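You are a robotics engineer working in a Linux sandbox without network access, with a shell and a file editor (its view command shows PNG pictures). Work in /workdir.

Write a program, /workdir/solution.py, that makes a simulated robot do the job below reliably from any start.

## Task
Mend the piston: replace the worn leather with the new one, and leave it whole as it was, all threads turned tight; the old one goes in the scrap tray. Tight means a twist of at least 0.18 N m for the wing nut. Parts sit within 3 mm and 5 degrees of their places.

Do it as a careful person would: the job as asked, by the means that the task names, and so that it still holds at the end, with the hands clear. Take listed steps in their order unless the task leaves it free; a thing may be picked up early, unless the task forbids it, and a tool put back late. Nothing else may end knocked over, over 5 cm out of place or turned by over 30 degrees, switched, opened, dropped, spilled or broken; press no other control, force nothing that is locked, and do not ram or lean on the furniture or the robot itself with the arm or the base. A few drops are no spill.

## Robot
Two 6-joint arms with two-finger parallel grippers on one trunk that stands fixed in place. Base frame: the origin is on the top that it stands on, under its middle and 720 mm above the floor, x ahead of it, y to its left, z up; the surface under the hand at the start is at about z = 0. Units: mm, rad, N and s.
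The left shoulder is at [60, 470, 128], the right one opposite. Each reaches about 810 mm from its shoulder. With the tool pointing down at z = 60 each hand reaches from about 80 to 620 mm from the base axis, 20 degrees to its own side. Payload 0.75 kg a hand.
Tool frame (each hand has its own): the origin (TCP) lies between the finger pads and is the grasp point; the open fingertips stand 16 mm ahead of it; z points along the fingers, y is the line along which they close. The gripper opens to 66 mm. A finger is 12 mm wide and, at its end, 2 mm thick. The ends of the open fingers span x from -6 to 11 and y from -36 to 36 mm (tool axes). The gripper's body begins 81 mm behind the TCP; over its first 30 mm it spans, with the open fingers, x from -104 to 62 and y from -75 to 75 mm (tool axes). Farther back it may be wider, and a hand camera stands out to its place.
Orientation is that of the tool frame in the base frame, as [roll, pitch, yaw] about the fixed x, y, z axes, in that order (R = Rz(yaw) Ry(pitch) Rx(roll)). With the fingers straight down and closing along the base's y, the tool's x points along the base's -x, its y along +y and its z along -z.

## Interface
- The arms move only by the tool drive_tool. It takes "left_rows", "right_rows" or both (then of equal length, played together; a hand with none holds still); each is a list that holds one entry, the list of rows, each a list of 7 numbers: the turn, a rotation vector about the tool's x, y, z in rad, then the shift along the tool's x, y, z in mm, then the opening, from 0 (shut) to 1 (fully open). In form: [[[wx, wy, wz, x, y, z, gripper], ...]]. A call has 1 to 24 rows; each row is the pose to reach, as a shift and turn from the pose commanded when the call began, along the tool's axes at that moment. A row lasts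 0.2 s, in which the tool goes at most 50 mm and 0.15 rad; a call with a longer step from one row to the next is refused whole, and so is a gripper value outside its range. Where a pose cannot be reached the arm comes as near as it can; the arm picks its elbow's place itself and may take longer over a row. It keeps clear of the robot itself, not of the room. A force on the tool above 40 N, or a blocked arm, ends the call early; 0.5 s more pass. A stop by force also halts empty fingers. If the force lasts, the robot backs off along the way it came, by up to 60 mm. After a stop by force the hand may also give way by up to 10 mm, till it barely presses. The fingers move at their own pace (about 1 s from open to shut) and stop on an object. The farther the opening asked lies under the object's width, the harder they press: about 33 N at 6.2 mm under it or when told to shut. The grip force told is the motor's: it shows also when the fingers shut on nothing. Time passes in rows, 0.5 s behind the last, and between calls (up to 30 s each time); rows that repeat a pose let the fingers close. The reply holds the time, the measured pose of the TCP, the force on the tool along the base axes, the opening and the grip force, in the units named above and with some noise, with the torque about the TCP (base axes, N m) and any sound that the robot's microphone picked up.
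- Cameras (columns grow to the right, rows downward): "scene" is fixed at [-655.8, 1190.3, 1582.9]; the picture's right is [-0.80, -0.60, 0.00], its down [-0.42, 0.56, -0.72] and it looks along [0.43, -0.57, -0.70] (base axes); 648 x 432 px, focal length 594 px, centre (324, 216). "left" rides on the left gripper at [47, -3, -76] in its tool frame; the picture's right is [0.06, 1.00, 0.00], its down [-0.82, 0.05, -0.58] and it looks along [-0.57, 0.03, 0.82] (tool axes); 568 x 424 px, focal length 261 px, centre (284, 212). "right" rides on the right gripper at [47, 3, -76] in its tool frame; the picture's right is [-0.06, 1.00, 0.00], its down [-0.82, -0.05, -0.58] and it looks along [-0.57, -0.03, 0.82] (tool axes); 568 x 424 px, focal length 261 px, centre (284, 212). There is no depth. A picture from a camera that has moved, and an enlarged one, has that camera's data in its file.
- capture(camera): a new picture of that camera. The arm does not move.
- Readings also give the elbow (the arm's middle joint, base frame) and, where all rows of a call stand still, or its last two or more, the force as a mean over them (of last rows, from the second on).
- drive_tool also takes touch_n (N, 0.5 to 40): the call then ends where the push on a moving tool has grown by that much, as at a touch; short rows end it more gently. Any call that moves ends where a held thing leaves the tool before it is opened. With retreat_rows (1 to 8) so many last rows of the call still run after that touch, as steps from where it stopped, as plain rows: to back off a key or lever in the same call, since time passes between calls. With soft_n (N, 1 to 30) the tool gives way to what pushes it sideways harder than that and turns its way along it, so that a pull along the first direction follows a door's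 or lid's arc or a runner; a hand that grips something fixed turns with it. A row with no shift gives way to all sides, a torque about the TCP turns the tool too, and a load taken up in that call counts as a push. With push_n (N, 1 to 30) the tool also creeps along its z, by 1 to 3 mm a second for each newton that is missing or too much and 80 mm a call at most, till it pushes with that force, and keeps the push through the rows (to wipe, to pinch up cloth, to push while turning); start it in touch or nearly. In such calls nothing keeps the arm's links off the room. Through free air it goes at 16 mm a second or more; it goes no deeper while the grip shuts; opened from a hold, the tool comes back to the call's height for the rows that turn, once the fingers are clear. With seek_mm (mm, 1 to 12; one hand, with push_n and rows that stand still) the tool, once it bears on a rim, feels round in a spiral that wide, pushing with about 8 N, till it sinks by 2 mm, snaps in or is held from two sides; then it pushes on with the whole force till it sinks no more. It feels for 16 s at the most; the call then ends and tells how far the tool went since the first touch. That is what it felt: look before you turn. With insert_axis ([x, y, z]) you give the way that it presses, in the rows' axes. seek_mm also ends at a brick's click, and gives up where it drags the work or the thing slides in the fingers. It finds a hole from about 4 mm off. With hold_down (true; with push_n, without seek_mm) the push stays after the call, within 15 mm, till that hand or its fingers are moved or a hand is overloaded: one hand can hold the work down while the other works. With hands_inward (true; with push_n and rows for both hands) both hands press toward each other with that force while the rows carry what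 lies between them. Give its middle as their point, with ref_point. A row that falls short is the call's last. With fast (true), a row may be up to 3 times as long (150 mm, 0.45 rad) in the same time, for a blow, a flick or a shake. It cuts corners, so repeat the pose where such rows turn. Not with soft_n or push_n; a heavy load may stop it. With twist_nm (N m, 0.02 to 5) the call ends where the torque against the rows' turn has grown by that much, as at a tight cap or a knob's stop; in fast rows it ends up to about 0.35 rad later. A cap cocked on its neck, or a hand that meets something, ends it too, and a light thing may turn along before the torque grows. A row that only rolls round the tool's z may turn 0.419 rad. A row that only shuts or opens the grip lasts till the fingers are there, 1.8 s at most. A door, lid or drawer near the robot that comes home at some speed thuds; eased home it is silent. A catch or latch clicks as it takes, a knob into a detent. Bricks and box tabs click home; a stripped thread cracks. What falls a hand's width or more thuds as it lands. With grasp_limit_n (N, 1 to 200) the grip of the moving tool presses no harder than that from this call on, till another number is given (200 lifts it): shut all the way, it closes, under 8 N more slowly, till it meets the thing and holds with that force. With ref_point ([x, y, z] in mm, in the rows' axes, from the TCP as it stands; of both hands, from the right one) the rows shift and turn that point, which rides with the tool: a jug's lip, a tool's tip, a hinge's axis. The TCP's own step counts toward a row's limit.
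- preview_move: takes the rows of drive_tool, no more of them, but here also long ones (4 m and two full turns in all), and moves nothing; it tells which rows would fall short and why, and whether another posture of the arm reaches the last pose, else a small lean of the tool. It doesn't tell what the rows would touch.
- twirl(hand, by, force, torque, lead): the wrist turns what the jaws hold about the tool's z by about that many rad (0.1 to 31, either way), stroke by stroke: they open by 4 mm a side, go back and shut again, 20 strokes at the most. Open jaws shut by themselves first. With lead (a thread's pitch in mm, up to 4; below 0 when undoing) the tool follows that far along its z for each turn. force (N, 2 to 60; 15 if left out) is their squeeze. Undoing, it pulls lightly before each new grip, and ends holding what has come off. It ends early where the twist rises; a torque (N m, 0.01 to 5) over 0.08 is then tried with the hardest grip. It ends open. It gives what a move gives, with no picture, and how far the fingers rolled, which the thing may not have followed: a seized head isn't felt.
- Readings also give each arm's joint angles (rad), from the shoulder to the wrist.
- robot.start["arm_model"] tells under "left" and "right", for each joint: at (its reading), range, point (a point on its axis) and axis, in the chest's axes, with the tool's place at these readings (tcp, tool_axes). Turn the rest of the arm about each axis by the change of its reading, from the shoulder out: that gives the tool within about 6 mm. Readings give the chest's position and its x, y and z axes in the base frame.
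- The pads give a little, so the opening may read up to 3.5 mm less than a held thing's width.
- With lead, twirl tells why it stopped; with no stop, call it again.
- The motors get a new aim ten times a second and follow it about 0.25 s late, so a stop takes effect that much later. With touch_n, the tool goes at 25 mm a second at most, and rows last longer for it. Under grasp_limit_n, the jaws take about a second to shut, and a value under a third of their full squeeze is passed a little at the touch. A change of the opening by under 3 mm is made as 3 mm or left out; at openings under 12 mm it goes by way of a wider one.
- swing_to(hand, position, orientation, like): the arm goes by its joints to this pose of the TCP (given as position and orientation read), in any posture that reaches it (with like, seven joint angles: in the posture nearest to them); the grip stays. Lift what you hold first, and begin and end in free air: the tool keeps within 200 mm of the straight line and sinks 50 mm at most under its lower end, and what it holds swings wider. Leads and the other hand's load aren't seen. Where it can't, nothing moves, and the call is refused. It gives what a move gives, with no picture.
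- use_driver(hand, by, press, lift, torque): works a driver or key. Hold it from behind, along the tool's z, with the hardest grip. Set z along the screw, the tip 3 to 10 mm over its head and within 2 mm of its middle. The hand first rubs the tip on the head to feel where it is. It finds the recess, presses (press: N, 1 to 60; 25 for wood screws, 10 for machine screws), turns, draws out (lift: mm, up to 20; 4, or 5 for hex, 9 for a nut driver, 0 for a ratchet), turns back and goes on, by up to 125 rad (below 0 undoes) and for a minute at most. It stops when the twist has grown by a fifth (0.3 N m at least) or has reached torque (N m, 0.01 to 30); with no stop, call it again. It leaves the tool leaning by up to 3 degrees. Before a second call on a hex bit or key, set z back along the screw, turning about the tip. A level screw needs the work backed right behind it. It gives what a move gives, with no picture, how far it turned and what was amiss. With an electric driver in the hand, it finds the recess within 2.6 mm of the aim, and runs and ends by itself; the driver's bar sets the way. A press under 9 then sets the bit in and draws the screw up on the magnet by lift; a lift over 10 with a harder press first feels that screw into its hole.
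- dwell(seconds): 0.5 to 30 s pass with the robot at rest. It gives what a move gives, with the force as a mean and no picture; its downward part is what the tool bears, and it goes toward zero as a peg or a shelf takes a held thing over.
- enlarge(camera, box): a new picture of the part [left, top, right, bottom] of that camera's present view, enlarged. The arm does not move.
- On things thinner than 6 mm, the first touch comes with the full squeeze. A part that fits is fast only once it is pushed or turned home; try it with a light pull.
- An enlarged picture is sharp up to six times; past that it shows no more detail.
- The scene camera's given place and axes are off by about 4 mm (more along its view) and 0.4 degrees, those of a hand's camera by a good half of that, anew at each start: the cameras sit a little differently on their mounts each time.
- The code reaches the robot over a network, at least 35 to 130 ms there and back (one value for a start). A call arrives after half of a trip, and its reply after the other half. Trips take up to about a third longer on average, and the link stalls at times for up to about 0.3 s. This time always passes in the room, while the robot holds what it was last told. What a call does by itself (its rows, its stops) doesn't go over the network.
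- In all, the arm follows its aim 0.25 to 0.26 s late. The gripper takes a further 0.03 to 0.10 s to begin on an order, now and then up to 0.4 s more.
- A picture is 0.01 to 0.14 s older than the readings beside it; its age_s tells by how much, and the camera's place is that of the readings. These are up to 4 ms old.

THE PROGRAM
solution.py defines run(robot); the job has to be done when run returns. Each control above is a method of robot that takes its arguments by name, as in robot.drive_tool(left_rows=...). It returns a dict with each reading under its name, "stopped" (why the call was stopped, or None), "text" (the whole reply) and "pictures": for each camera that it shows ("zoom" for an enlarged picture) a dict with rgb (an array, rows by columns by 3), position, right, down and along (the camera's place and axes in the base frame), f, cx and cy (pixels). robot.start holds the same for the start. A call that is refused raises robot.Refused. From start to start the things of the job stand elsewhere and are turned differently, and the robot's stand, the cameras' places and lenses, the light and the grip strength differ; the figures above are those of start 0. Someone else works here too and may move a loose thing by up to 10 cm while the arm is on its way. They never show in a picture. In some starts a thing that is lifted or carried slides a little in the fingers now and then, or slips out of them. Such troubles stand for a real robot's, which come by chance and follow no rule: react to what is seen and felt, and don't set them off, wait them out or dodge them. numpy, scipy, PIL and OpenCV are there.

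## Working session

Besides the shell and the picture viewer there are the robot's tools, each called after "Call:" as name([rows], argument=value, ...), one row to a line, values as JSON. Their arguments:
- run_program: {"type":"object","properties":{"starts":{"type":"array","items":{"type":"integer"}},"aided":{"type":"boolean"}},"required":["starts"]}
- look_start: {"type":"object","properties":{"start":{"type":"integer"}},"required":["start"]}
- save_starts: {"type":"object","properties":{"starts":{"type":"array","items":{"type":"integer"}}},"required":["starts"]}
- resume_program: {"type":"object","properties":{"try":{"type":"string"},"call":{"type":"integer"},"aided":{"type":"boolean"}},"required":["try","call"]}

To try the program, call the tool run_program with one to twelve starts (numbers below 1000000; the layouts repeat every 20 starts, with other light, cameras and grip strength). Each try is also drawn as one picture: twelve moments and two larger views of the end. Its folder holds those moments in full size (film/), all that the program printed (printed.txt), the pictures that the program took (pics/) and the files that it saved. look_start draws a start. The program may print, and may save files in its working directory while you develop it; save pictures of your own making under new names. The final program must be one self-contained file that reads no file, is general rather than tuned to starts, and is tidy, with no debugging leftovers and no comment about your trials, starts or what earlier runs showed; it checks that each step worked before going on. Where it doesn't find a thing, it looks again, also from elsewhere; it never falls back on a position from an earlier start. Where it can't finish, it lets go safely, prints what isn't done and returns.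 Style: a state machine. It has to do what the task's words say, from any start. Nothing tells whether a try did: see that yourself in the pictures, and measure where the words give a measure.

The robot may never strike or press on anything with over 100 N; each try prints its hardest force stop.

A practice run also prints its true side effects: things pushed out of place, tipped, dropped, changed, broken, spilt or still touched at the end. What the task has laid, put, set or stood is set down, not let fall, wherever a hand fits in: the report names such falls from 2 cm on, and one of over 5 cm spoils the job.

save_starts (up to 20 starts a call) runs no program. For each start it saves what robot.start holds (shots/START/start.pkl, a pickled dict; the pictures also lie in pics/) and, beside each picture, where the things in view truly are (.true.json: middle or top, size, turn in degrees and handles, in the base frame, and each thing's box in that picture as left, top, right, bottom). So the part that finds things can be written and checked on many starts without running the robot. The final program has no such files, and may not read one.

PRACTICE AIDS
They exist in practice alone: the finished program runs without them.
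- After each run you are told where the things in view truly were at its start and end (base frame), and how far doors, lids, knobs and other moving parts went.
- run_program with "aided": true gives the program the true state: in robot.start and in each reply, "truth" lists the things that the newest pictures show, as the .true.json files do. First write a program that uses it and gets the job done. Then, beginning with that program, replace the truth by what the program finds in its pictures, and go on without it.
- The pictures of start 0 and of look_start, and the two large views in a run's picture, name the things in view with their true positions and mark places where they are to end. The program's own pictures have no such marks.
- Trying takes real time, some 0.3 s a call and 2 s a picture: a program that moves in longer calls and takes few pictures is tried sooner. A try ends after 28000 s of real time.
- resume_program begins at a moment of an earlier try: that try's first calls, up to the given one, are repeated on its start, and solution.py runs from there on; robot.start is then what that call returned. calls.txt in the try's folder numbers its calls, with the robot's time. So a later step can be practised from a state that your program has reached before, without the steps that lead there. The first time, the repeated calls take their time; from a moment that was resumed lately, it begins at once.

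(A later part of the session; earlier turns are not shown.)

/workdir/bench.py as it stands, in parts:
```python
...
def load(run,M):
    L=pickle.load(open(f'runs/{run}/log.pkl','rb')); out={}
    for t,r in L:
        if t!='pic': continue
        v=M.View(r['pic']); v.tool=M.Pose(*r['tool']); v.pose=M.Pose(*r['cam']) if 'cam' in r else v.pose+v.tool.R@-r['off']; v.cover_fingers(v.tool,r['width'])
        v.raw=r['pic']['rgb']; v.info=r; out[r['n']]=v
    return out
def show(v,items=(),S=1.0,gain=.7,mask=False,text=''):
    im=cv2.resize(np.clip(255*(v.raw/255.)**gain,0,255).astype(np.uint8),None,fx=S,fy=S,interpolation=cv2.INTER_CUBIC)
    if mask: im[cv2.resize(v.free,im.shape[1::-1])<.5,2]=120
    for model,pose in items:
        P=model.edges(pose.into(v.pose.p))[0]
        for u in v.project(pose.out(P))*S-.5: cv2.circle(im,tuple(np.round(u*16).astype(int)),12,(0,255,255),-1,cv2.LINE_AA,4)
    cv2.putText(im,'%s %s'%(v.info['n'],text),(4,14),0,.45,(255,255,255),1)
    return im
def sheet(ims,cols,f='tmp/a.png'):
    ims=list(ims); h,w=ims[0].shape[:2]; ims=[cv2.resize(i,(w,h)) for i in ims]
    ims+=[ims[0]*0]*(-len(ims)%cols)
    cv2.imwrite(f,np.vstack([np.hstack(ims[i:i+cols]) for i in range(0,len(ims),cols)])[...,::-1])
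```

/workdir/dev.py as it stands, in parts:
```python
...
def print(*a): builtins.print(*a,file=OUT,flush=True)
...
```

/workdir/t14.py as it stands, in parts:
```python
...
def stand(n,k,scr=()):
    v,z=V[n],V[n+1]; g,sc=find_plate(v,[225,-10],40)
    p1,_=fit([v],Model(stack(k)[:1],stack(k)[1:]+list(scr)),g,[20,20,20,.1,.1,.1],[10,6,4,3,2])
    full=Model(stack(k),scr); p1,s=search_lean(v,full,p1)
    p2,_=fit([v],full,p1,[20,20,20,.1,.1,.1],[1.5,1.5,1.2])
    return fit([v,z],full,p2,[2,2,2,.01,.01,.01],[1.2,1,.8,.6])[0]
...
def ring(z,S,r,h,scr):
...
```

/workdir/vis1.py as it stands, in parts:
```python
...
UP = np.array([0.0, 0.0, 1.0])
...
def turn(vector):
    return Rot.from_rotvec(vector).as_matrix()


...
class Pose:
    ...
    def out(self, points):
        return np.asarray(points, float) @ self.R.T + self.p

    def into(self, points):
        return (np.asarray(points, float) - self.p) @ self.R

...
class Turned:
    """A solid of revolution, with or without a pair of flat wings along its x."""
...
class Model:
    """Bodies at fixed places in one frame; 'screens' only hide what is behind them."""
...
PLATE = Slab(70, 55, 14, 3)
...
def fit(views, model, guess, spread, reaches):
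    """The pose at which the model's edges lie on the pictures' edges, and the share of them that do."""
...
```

View /workdir/start0/pics/000_scene.png

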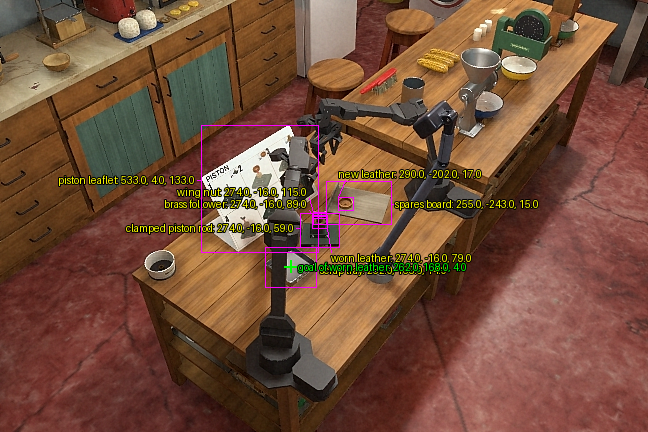

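```bash
cd /workdir && ls runs runs/009_start1 shots/3 shots/3/* && cat shots/3/pics/*right*.true.json | head -c 3000; cat t13.py t14.py
```

```text
shots/3/start.pkl

runs:
002_start1
003_start1
003_start13
003_start9
004_start1
005_start1
006_start1
006_start2
007_start1
008_start1
009_start1
010_start2
010_start9
011_start2

runs/009_start1:
calls.txt
film
film.png
log.pkl
pics
printed.txt
solution.py

shots/3:
pics
start.pkl

shots/3/pics:
000_left.json
000_left.png
000_left.true.json
000_right.json
000_right.png
000_right.true.json
000_scene.json
000_scene.png
000_scene.true.json
{"time_s": 0.0, "things": [{"name": "clamped piston rod", "centre": [188.0, -29.0, 59.0], "size": [140.0, 110.0, 118.0], "yaw": -61.0, "tilt": 0, "foot_top_z": [0.0, 118.0], "box": [362, 0, 412, 26]}, {"name": "new leather", "centre": [298.0, -184.0, 17.0], "size": [56.0, 56.0, 18.0], "yaw": 82.0, "tilt": 0, "foot_top_z": [8.0, 26.0], "box": [240, 37, 290, 94]}, {"name": "brass follower", "centre": [188.0, -29.0, 89.0], "size": [44.0, 44.0, 30.0], "yaw": -61.0, "tilt": 0, "foot_top_z": [74.0, 104.0]}, {"name": "wing nut", "centre": [188.0, -29.0, 115.0], "size": [46.0, 19.0, 22.0], "yaw": -61.0, "tilt": 0, "foot_top_z": [104.0, 126.0]}, {"name": "worn leather", "centre": [188.0, -29.0, 79.0], "size": [56.0, 56.0, 18.0], "yaw": -61.0, "tilt": 0, "foot_top_z": [70.0, 88.0]}, {"name": "plunger scrap", "top": [245.0, 169.0, 4.0], "size": [124.0, 124.0], "yaw": -75.0}, {"name": "spares board", "centre": [301.0, -228.0, 15.0], "size": [160.0, 220.0, 30.0], "yaw": -84.0, "tilt": 0, "foot_top_z": [0.0, 30.0], "box": [135, 0, 309, 172]}, {"name": "scrap tray", "centre": [245.0, 169.0, 14.0], "size": [130.0, 130.0, 28.0], "yaw": -75.0, "tilt": 0, "foot_top_z": [0.0, 28.0], "box": [532, 0, 568, 68]},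 {"name": "piston leaflet", "centre": [557.0, -22.0, 133.0], "size": [420.0, 193.0, 265.0], "yaw": -93.0, "tilt": 0, "foot_top_z": [0.0, 265.0], "box": [229, 182, 568, 424]}]}import vis1; from vis1 import *; from bench import *
V=load('009_start1',vis1)
ims=[]
def at(v,name,h):
    t=v.info['truth'][name]; return Pose(np.array(t['centre'])+[-2,-3,2-h],turn([0.005,.03,0])@turn(UP*np.radians(t['yaw'])))
for n,body,name,h in ((85,NUT,'wing nut',11),(99,NUT,'wing nut',11),(102,NUT,'wing nut',11),(115,NUT,'wing nut',11),(139,FOLLOWER,'brass follower',15),(179,FOLLOWER,'brass follower',15),(182,FOLLOWER,'brass follower',15),(239,LEATHER,'new leather',9),(249,LEATHER,'new leather',9)):
    v,z=V[n],V[n+1]; m=Model([(body,Pose())])
    p,s=search(v,m,[at(v,name,h)],grid(8,1,8),1.6)
    p,_=fit([v],m,p,[5,5,5,.03,.03,.2],[2,1.5,1.2])
    z2=z if z.project(p.p)[1]>0 else v
    p,q=fit([z2],m,p,[3,3,3,.03,.03,.1],[1.2,1,.8,.6]); L=v.tool.inv()@p
    print(n,s,q,p.p,p.axis*57.3,L.p,v.info['truth'][name]['centre'])
    ims.append(show(z2,[(m,p)]))
sheet(ims,3)
import vis1; from vis1 import *; from bench import *
V=load('009_start1',vis1)
def stack(n): return [(PLATE,Pose()),(ROD,Pose())]+[(LEATHER,screw(70)),(FOLLOWER,screw(74))][:n]
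def stand(n,k,scr=()):
    v,z=V[n],V[n+1]; g,sc=find_plate(v,[225,-10],40)
    p1,_=fit([v],Model(stack(k)[:1],stack(k)[1:]+list(scr)),g,[20,20,20,.1,.1,.1],[10,6,4,3,2])
    full=Model(stack(k),scr); p1,s=search_lean(v,full,p1)
    p2,_=fit([v],full,p1,[20,20,20,.1,.1,.1],[1.5,1.5,1.2])
    return fit([v,z],full,p2,[2,2,2,.01,.01,.01],[1.2,1,.8,.6])[0]
class Ring:
    def __init__(s,r,z): s.r,s.z=r,z
    def holds(s,q): return np.zeros(q.shape[:-1],bool)
    def lines(s,eye):
        a=np.linspace(0,2*np.pi,90,endpoint=False); yield np.c_[s.r*np.cos(a),s.r*np.sin(a),0*a+s.z],np.c_[-np.sin(a),np.cos(a),0*a]
def ring(z,S,r,h,scr):
    best=[]; F=z.tensor(.8)
    P,T,_=Model([(Ring(r,h),Pose())],scr).edges(S.into(z.pose.p))
    if len(P)<8: return None
    for dr in np.arange(-1.2,1.21,.05):
        dz=np.arange(-3,3.1,.1)
        Q=P*[1+dr/r,1+dr/r,1]+dz[:,None,None]*UP
        uv=z.project(S.out(Q)); t=unit(z.project(S.out(Q+.1*T))-uv); xx,xy,yy=np.moveaxis(z.read(F,uv),-1,0)
        sc=np.maximum(xx*t[...,1]**2-2*xy*t[...,0]*t[...,1]+yy*t[...,0]**2,0)**.3
        sc=sc.mean(1); best.append((sc.max(),r+dr,h+dz[sc.argmax()]))
    return np.array(max(best))[[1,2,0]]
if __name__=='__main__':
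  ims=[]
  for n,k,nz in ((4,2,104),(8,2,104),(11,2,104),(83,2,111),(90,2,111),(124,2,0),(130,2,0),(189,1,0),(193,1,0),(229,0,0),(285,1,0)):
    yaw=np.radians(V[n].info['truth']['wing nut']['yaw'])
    scr=[(NUT,screw(nz))] if nz else []
    S=stand(n,k,scr); al=stack(k)+scr
    R=[(2.8,118),(4,116.8)]+([(9.5,nz+11),(4.3,nz+11),(9.5,nz)] if nz else [])+([(11,104),(11,80),(22,80)] if k>1 else [])+([(27.8,88),(24.4,88)] if k else [(22,70),(22,55),(4,70)])+([(4.5,74),(22.5,74),(24.4,76)] if k==1 else [])+([(4.5,104)] if k==2 and not nz else [])
    print(n,S.out(118*UP),S.axis*57.3,*['\n    ' *(i%5==0)+'%s>%s'%(r,ring(V[n+1],S,*r,al)) for i,r in enumerate(R)])
    if n in (8,11,130,193,229,285): ims.append(show(V[n+1],[(Model(al),S)]))
  sheet(ims,3)
```

```bash
cd /workdir && cat > t15.py <<'E'
import vis1; from vis1 import *; from bench import *
V=load('009_start1',vis1)
print([(n,v.info['who'].split('<')[0][:4]+v.info['hand'][0]) for n,v in V.items()])
ks=[4,83,99,102,115,139,179,182,189,193,229,239,249,285]
sheet([show(V[k]) for k in [4,83,99,115,139,182,193,229,249]],3)
E
python t15.py; grep -n "#" runs/009_start1/printed.txt | wc -l; head -c 1500 runs/009_start1/printed.txt
```

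```text
[(4, 'lookr'), (5, 'zoomr'), (8, 'lookr'), (9, 'zoomr'), (11, 'lookr'), (12, 'zoomr'), (77, 'lookr'), (83, 'lookr'), (84, 'zoomr'), (85, 'lookr'), (86, 'zoomr'), (90, 'lookr'), (91, 'zoomr'), (99, 'lookr'), (100, 'zoomr'), (102, 'lookr'), (103, 'zoomr'), (106, 'lookr'), (107, 'zoomr'), (110, 'lookr'), (111, 'zoomr'), (115, 'lookr'), (116, 'zoomr'), (118, 'lookr'), (119, 'zoomr'), (121, 'lookr'), (124, 'lookr'), (125, 'zoomr'), (130, 'lookr'), (131, 'zoomr'), (139, 'lookr'), (140, 'zoomr'), (166, 'lookr'), (167, 'zoomr'), (170, 'lookr'), (171, 'zoomr'), (174, 'lookr'), (175, 'zoomr'), (179, 'lookr'), (180, 'zoomr'), (182, 'lookr'), (183, 'zoomr'), (185, 'lookr'), (189, 'lookl'), (190, 'zooml'), (193, 'lookl'), (194, 'zooml'), (199, 'lookl'), (200, 'zooml'), (210, 'lookl'), (211, 'zooml'), (213, 'lookl'), (215, 'lookl'), (218, 'lookl'), (219, 'zooml'), (222, 'lookl'), (229, 'lookr'), (230, 'zoomr'), (233, 'lookr'), (234, 'zoomr'), (239, 'lookr'), (240, 'zoomr'), (245, 'lookr'), (246, 'zoomr'), (249, 'lookr'), (250, 'zoomr'), (255, 'lookr'), (256, 'zoomr'), (281, 'lookr'), (282, 'zoomr'), (285, 'lookr'), (286, 'zoomr'), (289, 'lookr'), (290, 'zoomr'), (293, 'lookr'), (294, 'zoomr'), (298, 'lookr'), (299, 'zoomr'), (302, 'lookr'), (303, 'zoomr'), (312, 'lookr'), (313, 'zoomr'), (330, 'lookr'), (331, 'zoomr'), (335, 'lookr'), (336, 'zoomr'), (339, 'lookr'), (340, 'zoomr'), (343, 'lookr'), (344, 'zoomr'), (349, 'lookr'), (350, 'zoomr'), (353, 'lookr'), (354, 'zoomr'), (362, 'lookr'), (363, 'zoomr'), (376, 'lookr'), (377, 'zoomr'), (379, 'lookr'), (386, 'lookr'), (393, 'lookr'), (400, 'lookr'), (405, 'lookr'), (412, 'lookr'), (419, 'lookr'), (426, 'lookr'), (433, 'lookr'), (440, 'lookr'), (448, 'lookr'), (453, 'lookr'), (460, 'lookr'), (467, 'lookr'), (472, 'lookr'), (482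, 'lookr'), (483, 'zoomr'), (484, 'lookr'), (485, 'zoomr')]
368
  #1 move<run l t 2.7 p [201.1 299.  275.4] lag [ 1.1 -1.  -0.6] F [ 2.1 -2.5  0.7] M [-0.1  -0.07 -0.03] q7 0.88 w 66.0 0.1
  #2 move<run r t 4.9 p [200.  -12.1 220.5] lag [ 0.  -2.1  0.5] F [-2.8 -8.7 -3.5] M [0.1  0.02 0.01] q7 1.28 w 66.0 0.0
  #3 move<run r t 6.1 p [200.7  -7.2 173.1] lag [0.7 0.7 3.6] F [2.1 3.3 1.9] M [-0.14  0.03  0.03] q7 1.28 w 66.0 0.2
stand 1.09 0.63 0.88 [221.93 -14.62 119.53] [ 1.45 -0.18 57.28] clam [225.0, -10.0, 59.0] y-100.0 t0 new  [275.0, -207.0, 17.0] y-74.0 t0 bras [225.0, -10.0, 89.0] y-100.0 t0 wing [225.0, -10.0, 115.0] y-100.0 t0 worn [225.0, -10.0, 79.0] y-100.0 t0
  #6 move<settle<run r t 7.7 p [221.9 -14.6 153.8] lag [-0.14  0.81  5.88] F [-0.2  3.   2.7] M [-0.09 -0.02 -0.05] q7 1.18 w 66.0 0.0
  #7 move<settle<run r t 8.7 p [222.5 -14.7 151.3] lag [-0.38  0.83  5.66] F [-0.8 -0.3  0.9] M [ 0.03 -0.04  0.04] q7 1.19 w 66.0 0.1
stand 0.92 0.69 0.92 [223.43 -13.46 121.34] [ 1.86 -0.37 57.27] clam [225.0, -10.0, 59.0] y-100.0 t0 new  [275.0, -207.0, 17.0] y-74.0 t0 bras [225.0, -10.0, 89.0] y-100.0 t0 wing [225.0, -10.0, 115.0] y-100.0 t0 worn [225.0, -10.0, 79.0] y-100.0 t0
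  #10 roll<run r t 11.5 p [222.3 -16.1 148.2] lag [-0.58 -0.57  2.56] F [-1.6 -5.4 -3.1] M [ 0.13 -0.04  0.01] q7 -1.94 w 66.0 0.0
stand 0.66 0.75 0.93 [225.38 -15.96 121.11] [ 2.52 -0.49 57.24] clam [225.0, -10.0, 59.0] y-100.0 t0 new  [275.0, -207.0, 17.0] y-74.0 t0 bras [225.0, -10.0, 89.0] y-100.0 t0 wing [225.0, -10.0, 115.0] y-100.0 t0 worn [225.0, -10.0, 
```

View /workdir/tmp/a.png

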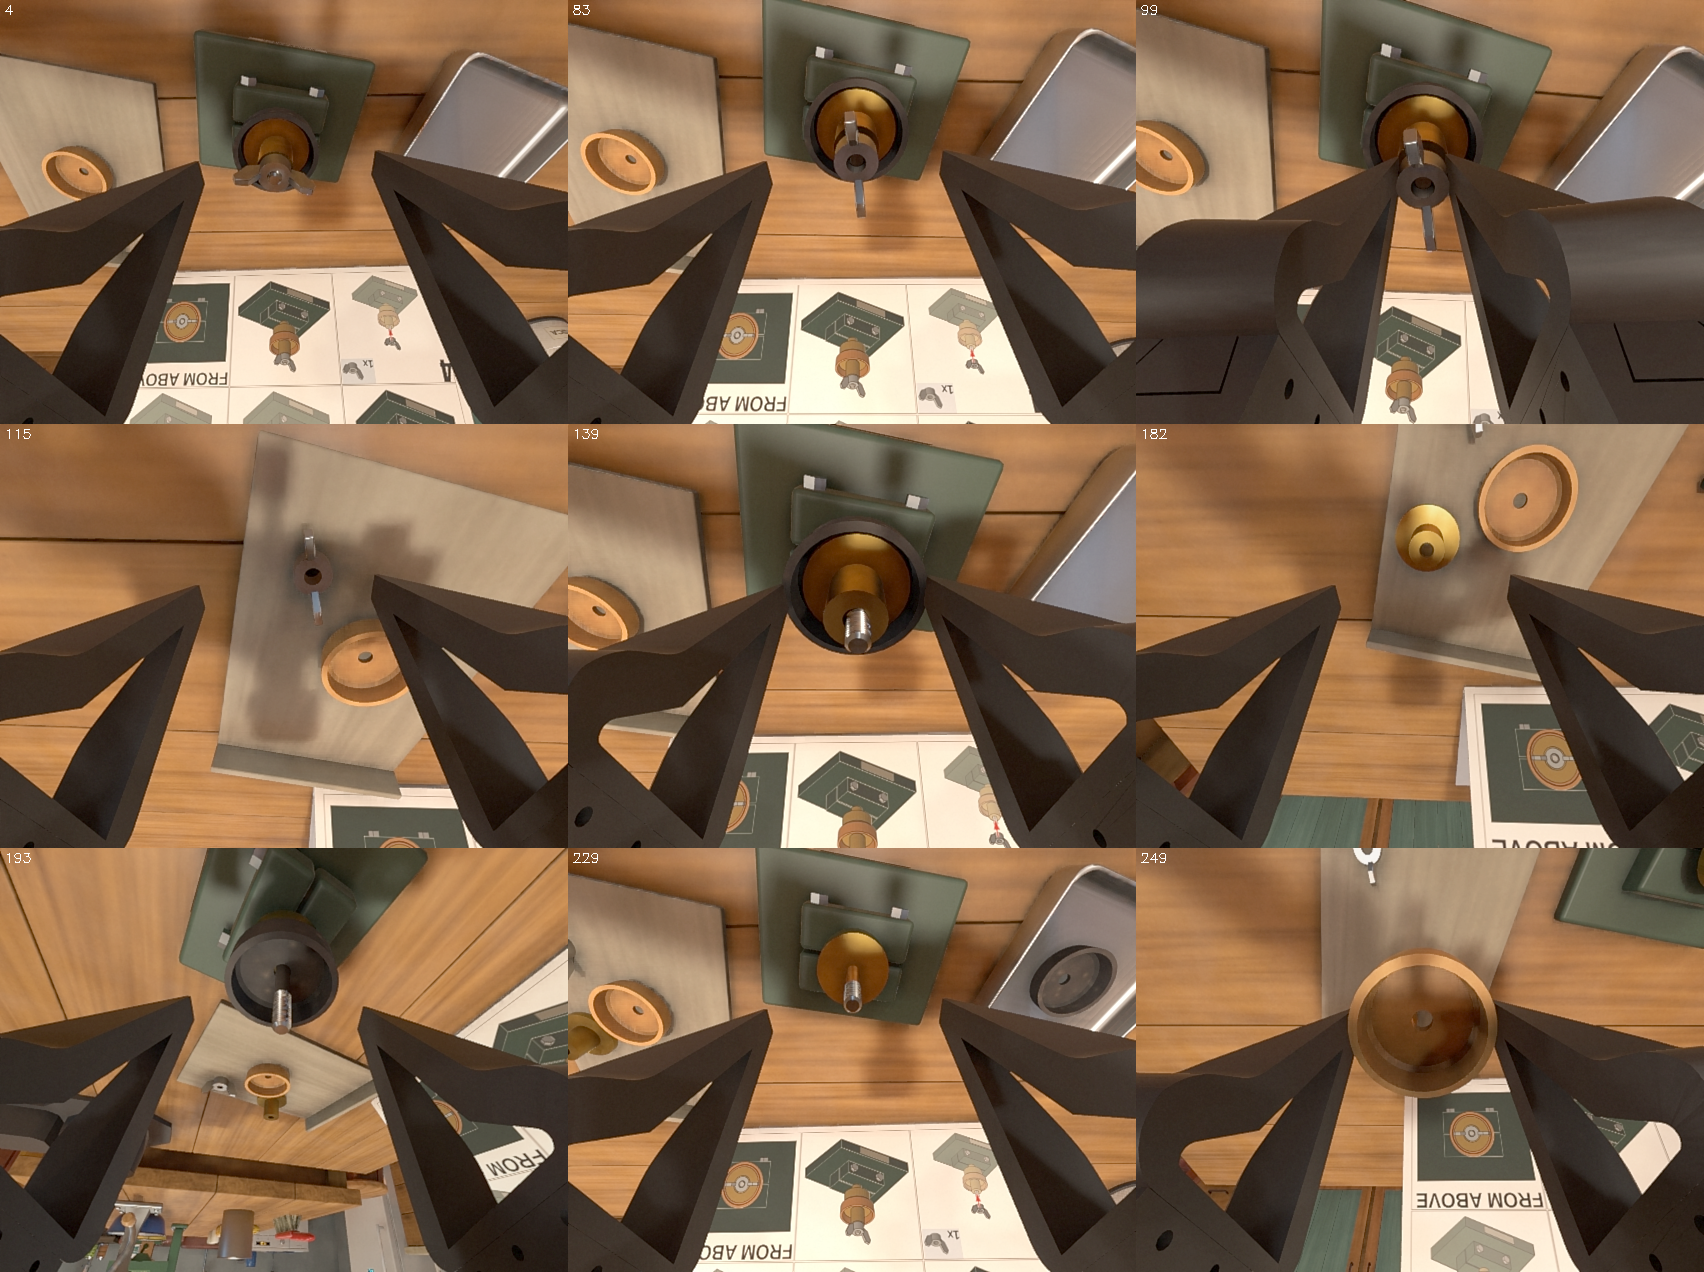

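```bash
cd /workdir && for r in 010_start2 010_start9; do echo $r; ls runs/$r; grep -h "^S" runs/$r/printed.txt runs/$r/dev.txt 2>/dev/null| awk 'NR%3==0' | head -24; done; grep -h "^S" runs/011_start2/dev.txt | sed -n '37,72p'
```

```text
010_start2
calls.txt
film
film.png
log.pkl
pics
printed.txt
solution.py
S 10 [ 4.35  9.61  0.82 -1.15  0.93  5.42]
S 25 [ 6.17 23.36 -0.73  9.51  5.78  6.48]
S 20 [10.55 28.75 -4.1   9.8  11.37 18.81]
S 5 [ 5.31 26.96 -1.52  3.66  7.17  6.6 ]
S -10 [-1.69 26.34  4.54 -4.29 -2.42 -6.54]
S -25 [ -7.27  18.28  12.21  -9.89  -9.58 -15.12]
S -40 [-15.06   2.32  21.92 -11.65 -18.14 -20.03]
S -55 [-20.75  -9.54  29.36 -17.04 -24.48 -30.88]
S -50 [-21.05 -20.07  34.34 -23.3  -27.74 -31.39]
S -35 [-17.23 -21.08  34.87 -13.44 -22.39 -27.41]
S -20 [ -8.93 -17.39  22.56 -10.45  -8.17 -12.04]
S -5 [-2.29 -1.59 12.46 -4.71 -0.96 -8.24]
S 10 [ 3.92  9.49 10.95 -1.81 -1.64  6.22]
S 25 [ 9.53 23.42  3.48  8.4   4.32  9.65]
S 5 [ 0.13  3.82  1.5   0.01 -5.32  0.12]
S 20 [ 3.36 19.57  2.43 10.01  0.58  1.48]
S 25 [ 7.61 25.4   1.35  9.1   4.55  6.18]
S 10 [ 4.49 25.27  4.72  4.87 -8.4   5.23]
S -5 [-5.96 22.55  7.5   1.88 -8.14 -8.87]
S -20 [ -9.52   6.06  15.72  -6.23 -14.81 -17.29]
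S -35 [-14.51  -8.78  24.51 -12.1  -19.65 -26.36]
S -50 [-19.41 -25.52  34.17 -17.62 -28.48 -33.68]
S -55 [-25.64 -37.39  43.41 -23.44 -36.76 -40.15]
S -40 [-22.68 -37.09  43.06 -15.22 -33.03 -31.36]
010_start9
calls.txt
film
film.png
log.pkl
pics
printed.txt
solution.py
S 10 [ 3.73  7.43  6.02  3.16 -7.93  9.01]
S 25 [ 9.11 22.53 -0.7   8.3   4.02 14.39]
S 20 [10.89 25.95 -2.9  11.32  6.07 18.15]
S 5 [ 6.27 24.97  1.06  7.4  -0.54 14.55]
S -10 [ -0.26  24.27  15.52  -0.13 -13.99  -2.16]
S -25 [ -4.17  13.29  24.87  -4.85 -19.53  -6.07]
S -40 [-10.43  -1.62  30.6  -11.68 -26.01 -12.45]
S -55 [-17.19 -10.94  32.63 -15.53 -27.86 -27.36]
S -50 [-19.44 -20.15  40.14 -20.22 -33.36 -30.76]
S -35 [-14.04 -21.29  40.27 -13.96 -29.71 -14.25]
S -20 [ -8.71 -21.2   35.45  -8.64 -25.06  -8.86]
S -5 [ -3.    -8.94  24.7   -2.06 -18.7   -2.99]
S 10 [ 3.44  8.09 12.9   3.09 -6.74 11.74]
S 25 [ 8.31 25.21 -0.72 11.01  5.55 18.57]
S 5 [-0.96  0.14  2.18  0.03 -2.31 -0.98]
S 20 [ 5.39 16.45  2.26  5.29 -0.73  6.76]
S 25 [ 9.72 26.71 -0.67  6.7   4.58 12.34]
S 10 [ 6.56 27.17  1.24  3.74 -2.48  7.71]
S -5 [-0.69 20.85  5.85 -0.85 -6.7  -5.36]
S -20 [ -6.62   4.84  15.41  -6.18 -13.28 -17.61]
S -35 [-13.66  -9.31  21.92 -10.56 -18.04 -27.52]
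S -50 [-22.15 -23.9   32.   -14.22 -28.12 -39.39]
S -55 [-27.23 -33.72  37.9  -16.62 -32.51 -43.44]
S -40 [-19.38 -33.08  36.73 -16.96 -24.18 -32.21]
S 0 [-1.25 -7.88 -8.43  1.07 -3.49 -3.06]
S 4 [ 0.91 -4.29 -9.9   1.37  1.76 -5.29]
S 8 [  2.53  -1.12 -14.01   0.22   5.26  -5.9 ]
S 12 [  4.27  -0.92 -16.09  -1.27   7.48  -2.41]
S 16 [  1.28  -6.27 -13.38   1.36   2.37  -2.6 ]
S 20 [  3.03  -3.59 -15.36  -0.37   3.    -7.09]
S 24 [  4.17  -4.28 -14.02  -1.78  -0.5   -1.16]
S 28 [  3.6   -4.19 -14.93  -1.32   1.39  -2.91]
S 10 [ -1.3  -23.4   -3.29  -1.22  -1.39  -3.19]
S 6 [  0.75 -26.13  -2.21  -0.99  -2.65  -3.11]
S 2 [  1.29 -30.72  -2.89   2.78  -1.14  -5.33]
S -2 [ -0.39 -32.9   -7.67  -1.1    2.46  -2.62]
S -6 [ -0.62 -35.75  -6.43  -3.07   1.39  -3.65]
S -10 [ -1.7  -39.28  -4.77  -0.87   1.07 -10.68]
S -14 [ -2.28 -40.63  -3.18   2.14  -1.03  -6.85]
S -18 [ -0.03 -41.42  -2.16   0.44  -4.88  -2.41]
S -22 [  0.27 -40.47  -2.92   0.16  -0.72  -5.85]
S -26 [ -0.7  -40.28  -4.42  -0.55  -2.66  -5.61]
S -30 [ -0.69 -44.16  -0.91  -0.98  -3.33  -7.37]
S -34 [ -0.03 -41.74  -2.33  -2.12   1.91  -2.39]
S -38 [ -2.25 -42.01  -1.14   0.31   1.01  -7.32]
S -42 [ -2.11 -43.04   0.25  -0.73  -1.68  -7.95]
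S -46 [ -2.28 -41.3   -0.38  -0.09  -1.22  -5.81]
S -50 [ -1.47 -41.47  -0.69  -1.03  -0.81  -1.71]
S -54 [ -1.97 -42.08  -1.29  -0.43  -0.3   -6.92]
S -58 [ -0.92 -41.15  -1.66  -1.74   0.01  -2.57]
S -30 [  2.84 -12.02 -19.15   2.38   5.33  -6.69]
S -26 [  3.17  -9.81 -11.09  -0.04  -1.8   -7.66]
S -22 [  1.41  -5.97 -12.24   2.38  -0.51  -2.42]
S -18 [  0.29  -6.04 -10.57   3.98  -0.74  -9.97]
S -14 [ 1.92 -7.51 -7.34  2.62 -5.32 -7.67]
S -10 [  0.19  -6.6  -10.21   4.92  -1.63  -6.62]
S -6 [  1.05  -4.98 -14.51   3.87   0.45  -7.03]
S -2 [  0.39  -4.44 -12.78   4.63  -1.71  -4.94]
S 2 [  1.6   -6.85 -10.11  -0.92  -2.08  -3.04]
S 6 [  2.12  -4.62 -12.08   0.79   1.28  -6.72]
```

```bash
cd /workdir && grep "^stand" runs/009_start1/printed.txt | cut -c1-75; head -20 runs/011_start2/dev.txt | cut -c1-330; tail -5 runs/009_start1/calls.txt | cut -c1-200
```

```text
stand 1.09 0.63 0.88 [221.93 -14.62 119.53] [ 1.45 -0.18 57.28] clam [225.0
stand 0.92 0.69 0.92 [223.43 -13.46 121.34] [ 1.86 -0.37 57.27] clam [225.0
stand 0.66 0.75 0.93 [225.38 -15.96 121.11] [ 2.52 -0.49 57.24] clam [225.0
stand 1.05 0.82 0.92 [223.2  -13.21 121.69] [ 1.94 -0.42 57.27] clam [225.0
stand 1.02 0.82 0.92 [223.12 -13.3  121.76] [ 1.92 -0.45 57.27] clam [225.0
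stand 1.01 0.83 0.93 [223.25 -13.47 120.97] [ 1.86 -0.29 57.27] clam [225.0
stand 0.89 0.83 0.85 [224.48 -13.27 120.47] [ 2.21 -0.24 57.26] clam [225.0
stand 0.90 0.79 0.86 [224.69  -4.27 117.94] [ 2.03  0.42 57.26] clam [225.0
stand 0.69 0.73 0.86 [226.27  -4.39 118.84] [ 2.08  0.53 57.26] clam [225.0
stand 1.10 0.70 0.77 [224.85 -13.45 122.22] [ 2.65 -0.43 57.24] clam [225.0
stand 0.92 0.87 0.95 [222.27 -13.36 122.56] [ 1.1  -0.36 57.29] clam [225.0
stand 0.88 0.62 0.77 [221.8  -13.93 122.1 ] [ 0.72 -0.41 57.29] clam [225.0
stand 1.02 0.59 0.83 [222.11 -12.47 122.25] [ 1.46  0.   57.28] clam [225.0
clock: 0.9
left_position: [278.6, 78.7, 276.3]
left_orientation: [3.131, -0.009, 3.14]
left_wrist_force: [-1.2, 1.6, -2.6]
left_moment: [-0.06, -0.1, 0.01]
left_gripper_width: 65.9
left_finger_force: 0.1
left_joint angles: [1.059, 0.374, 0.0, 0.89, 0.003, 1.892, 1.058]
left_elbow: [140.8, 326.2, 385.9]
right_position: [311.3, -170.2, 277.0]
right_orientation: [-3.131, -0.007, -3.141]
right_wrist_force: [-1.4, -0.1, 0.9]
right_moment: [0.0, 0.01, -0.03]
right_gripper_width: 65.9
right_finger_force: 0.1
right_joint angles: [0.874, 0.136, 0.0, 1.236, 0.0, 1.784, 0.873]
right_elbow: [123.8, -394.0, 417.0]
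chest position: [-0.1, 0.2, 127.8]
chest axes: [[1.0, 0.0, 0.0], [0.0, 1.0, 0.0], [0.0, 0.0, 1.0]]
lag0 [-0.6  0.1  0.7  0.   0.  -0. ]
481 586.8 s drive_tool
482 586.9 s capture
483 587.2 s enlarge
484 587.5 s capture
485 587.8 s enlarge
```

```bash
cd /workdir && cat > t16.py <<'E'
import json,glob,numpy as np
from vis1 import *
np.set_printoptions(precision=0,suppress=True,linewidth=200)
for n in range(20):
    T={}
    for f in glob.glob(f'shots/{n}/pics/*.true.json'):
        for t in json.load(open(f))['things']: T[t['name']]=t
    P=lambda k: Pose(T[k]['centre'][:2]+[0],turn(UP*np.radians(T[k]['yaw'])))
    L=P('piston leaflet');B=P('spares board');N=P('new leather');S=P('clamped piston rod');Y=P('scrap tray')
    print(n,'leaf',L.p[:2],T['piston leaflet']['yaw'],'board',B.p[:2],T['spares board']['yaw'],'new in board',B.into(N.p)[:2],'new in leaf',L.into(N.p)[:2],'board in leaf',L.into(B.p)[:2],'new-rod',(N.p-S.p)[:2],'tray in leaf',L.into(Y.p)[:2],'tray-rod',(Y.p-S.p)[:2],T['scrap tray']['yaw'],len(T))
E
python t16.py
```

```text
0 leaf [533.   4.] -96.0 board [ 255. -243.] -70.0 new in board [-27.  47.] new in leaf [ 230. -220.] board in leaf [ 275. -251.] new-rod [  16. -186.] tray in leaf [-135. -287.] tray-rod [-12. 184.] -96.0 9
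1 leaf [533.  -6.] -88.0 board [ 289. -213.] -101.0 new in board [ -3. -15.] new in leaf [ 192. -265.] board in leaf [ 198. -251.] new-rod [  50. -197.] tray in leaf [-187. -273.] tray-rod [ 29. 181.] -108.0 9
2 leaf [490. -58.] -91.0 board [ 253. -215.] -86.0 new in board [-27.  43.] new in leaf [ 130. -194.] board in leaf [ 161. -234.] new-rod [  47. -162.] tray in leaf [-232. -296.] tray-rod [-49. 202.] -92.0 9
3 leaf [557. -22.] -93.0 board [ 301. -228.] -84.0 new in board [-44.   2.] new in leaf [ 175. -250.] board in leaf [ 219. -245.] new-rod [ 110. -155.] tray in leaf [-174. -322.] tray-rod [ 57. 198.] -75.0 9
4 leaf [512. -32.] -90.0 board [ 288. -223.] -89.0 new in board [-26. -20.] new in leaf [ 165. -244.] board in leaf [ 191. -224.] new-rod [  78. -148.] tray in leaf [-164. -228.] tray-rod [ 94. 181.] -68.0 9
5 leaf [469. -51.] -90.0 board [ 228. -219.] -94.0 new in board [-37. -12.] new in leaf [ 130. -250.] board in leaf [ 168. -241.] new-rod [ -43. -154.] tray in leaf [-210. -300.] tray-rod [-93. 186.] -92.0 10
6 leaf [445. -73.] -90.0 board [ 220. -217.] -92.0 new in board [-22. -30.] new in leaf [ 121. -254.] board in leaf [ 144. -225.] new-rod [ -10. -152.] tray in leaf [-207. -287.] tray-rod [-43. 176.] -111.0 9
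7 leaf [530.  -3.] -82.0 board [ 274. -200.] -87.0 new in board [-8. 46.] new in leaf [ 156. -234.] board in leaf [ 159. -281.] new-rod [ 120. -172.] tray in leaf [-197. -263.] tray-rod [ 42. 173.] -91.0 9
8 leaf [449. -55.] -91.0 board [ 216. -204.] -91.0 new in board [-26.  34.] new in leaf [ 127. -197.] board in leaf [ 153. -230.] new-rod [  61. -160.] tray in leaf [-206. -261.] tray-rod [  3. 175.] -90.0 10
9 leaf [472.  -2.] -88.0 board [ 214. -225.] -82.0 new in board [-26. -28.] new in leaf [ 191. -296.] board in leaf [ 214. -266.] new-rod [  13. -177.] tray in leaf [-194. -307.] tray-rod [-12. 207.] -106.0 9
10 leaf [555. -28.] -88.0 board [ 320. -228.] -90.0 new in board [-29.  24.] new in leaf [ 164. -217.] board in leaf [ 192. -242.] new-rod [ 125. -162.] tray in leaf [-176. -288.] tray-rod [ 42. 175.] -96.0 9
11 leaf [460. -20.] -88.0 board [ 204. -209.] -92.0 new in board [-21. -15.] new in leaf [ 157. -276.] board in leaf [ 180. -262.] new-rod [ -90. -174.] tray in leaf [-188. -298.] tray-rod [-124.  170.] -99.0 9
12 leaf [468. -51.] -88.0 board [ 218. -225.] -90.0 new in board [-35.   9.] new in leaf [ 131. -246.] board in leaf [ 165. -256.] new-rod [ -15. -154.] tray in leaf [-220. -264.] tray-rod [-46. 196.] -86.0 9
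13 leaf [466. -24.] -89.0 board [ 197. -224.] -89.0 new in board [-26. -31.] new in leaf [ 170. -303.] board in leaf [ 195. -272.] new-rod [-108. -156.] tray in leaf [-160. -259.] tray-rod [-70. 174.] -99.0 9
14 leaf [425.  -5.] -89.0 board [ 184. -227.] -88.0 new in board [-45.   2.] new in leaf [ 173. -244.] board in leaf [ 218. -245.] new-rod [ -19. -144.] tray in leaf [-136. -228.] tray-rod [ -8. 165.] -89.0 9
15 leaf [371. -47.] -91.0 board [ 105. -208.] -88.0 new in board [-27.  20.] new in leaf [ 137. -245.] board in leaf [ 166. -263.] new-rod [ -67. -153.] tray in leaf [-183. -249.] tray-rod [-66. 167.] -96.0 9
16 leaf [536.   1.] -88.0 board [ 291. -225.] -92.0 new in board [-9. 15.] new in leaf [ 210. -237.] board in leaf [ 217. -253.] new-rod [  88. -169.] tray in leaf [-205. -289.] tray-rod [ 22. 244.] -94.0 9
17 leaf [456. -33.] -89.0 board [ 170. -221.] -100.0 new in board [-34.  44.] new in leaf [ 158. -240.] board in leaf [ 183. -289.] new-rod [ -27. -175.] tray in leaf [-218. -303.] tray-rod [-97. 200.] -73.0 10
18 leaf [554.   3.] -86.0 board [ 284. -219.] -93.0 new in board [-32. -16.] new in leaf [ 169. -296.] board in leaf [ 203. -285.] new-rod [  82. -152.] tray in leaf [-175. -280.] tray-rod [ 74. 192.] -127.0 9
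19 leaf [454. -18.] -91.0 board [ 179. -224.] -99.0 new in board [-40.  -1.] new in leaf [ 171. -267.] board in leaf [ 211. -271.] new-rod [ -95. -147.] tray in leaf [-197. -295.] tray-rod [-117.  221.] -75.0 9
```

```bash
cd /workdir && cat > t17.py <<'E'
from t14 import *
import vis1
S0=stand(130,2)
v,z=V[229],V[230]
ROD2=Turned([(0,55),(4,55),(4,116.8),(2.85,118),(0,118)],[3])
m=Model([(PLATE,Pose()),(ROD2,Pose())])
S1=stand(124,2)
S,q=fit([v,z],m,S1,[2,2,2,.003,.003,.01],[1.5,1.2,1,.8,.6]); print(S1.out(118*UP),S.out(118*UP),S.axis*57.3,q)
for r in (20,21,22): print(r,ring(z,S,r,70,[]),ring(z,S,r,62,[(Turned([(0,62),(r-.5,62),(r-.5,70),(0,70)],[]),Pose())]))
print(ring(z,S,4,70,[]))
sheet([show(z,[(m,S)],1.4),show(V[286],[],1.4),show(V[194],[],1.4),show(V[256],[],1.4)],2)
E
python t17.py
```

```text
[223.25 -13.47 120.97] [223.13 -13.29 121.99] [ 1.84 -0.34 57.27] 0.9018576
20 [20.8  69.3   0.58] [20.3  65.    0.58]
21 [20.8  69.3   0.58] [20.3  65.    0.58]
22 [20.8  69.3   0.58] [20.8  65.    0.39]
[ 4.2 71.5  0.3]
```

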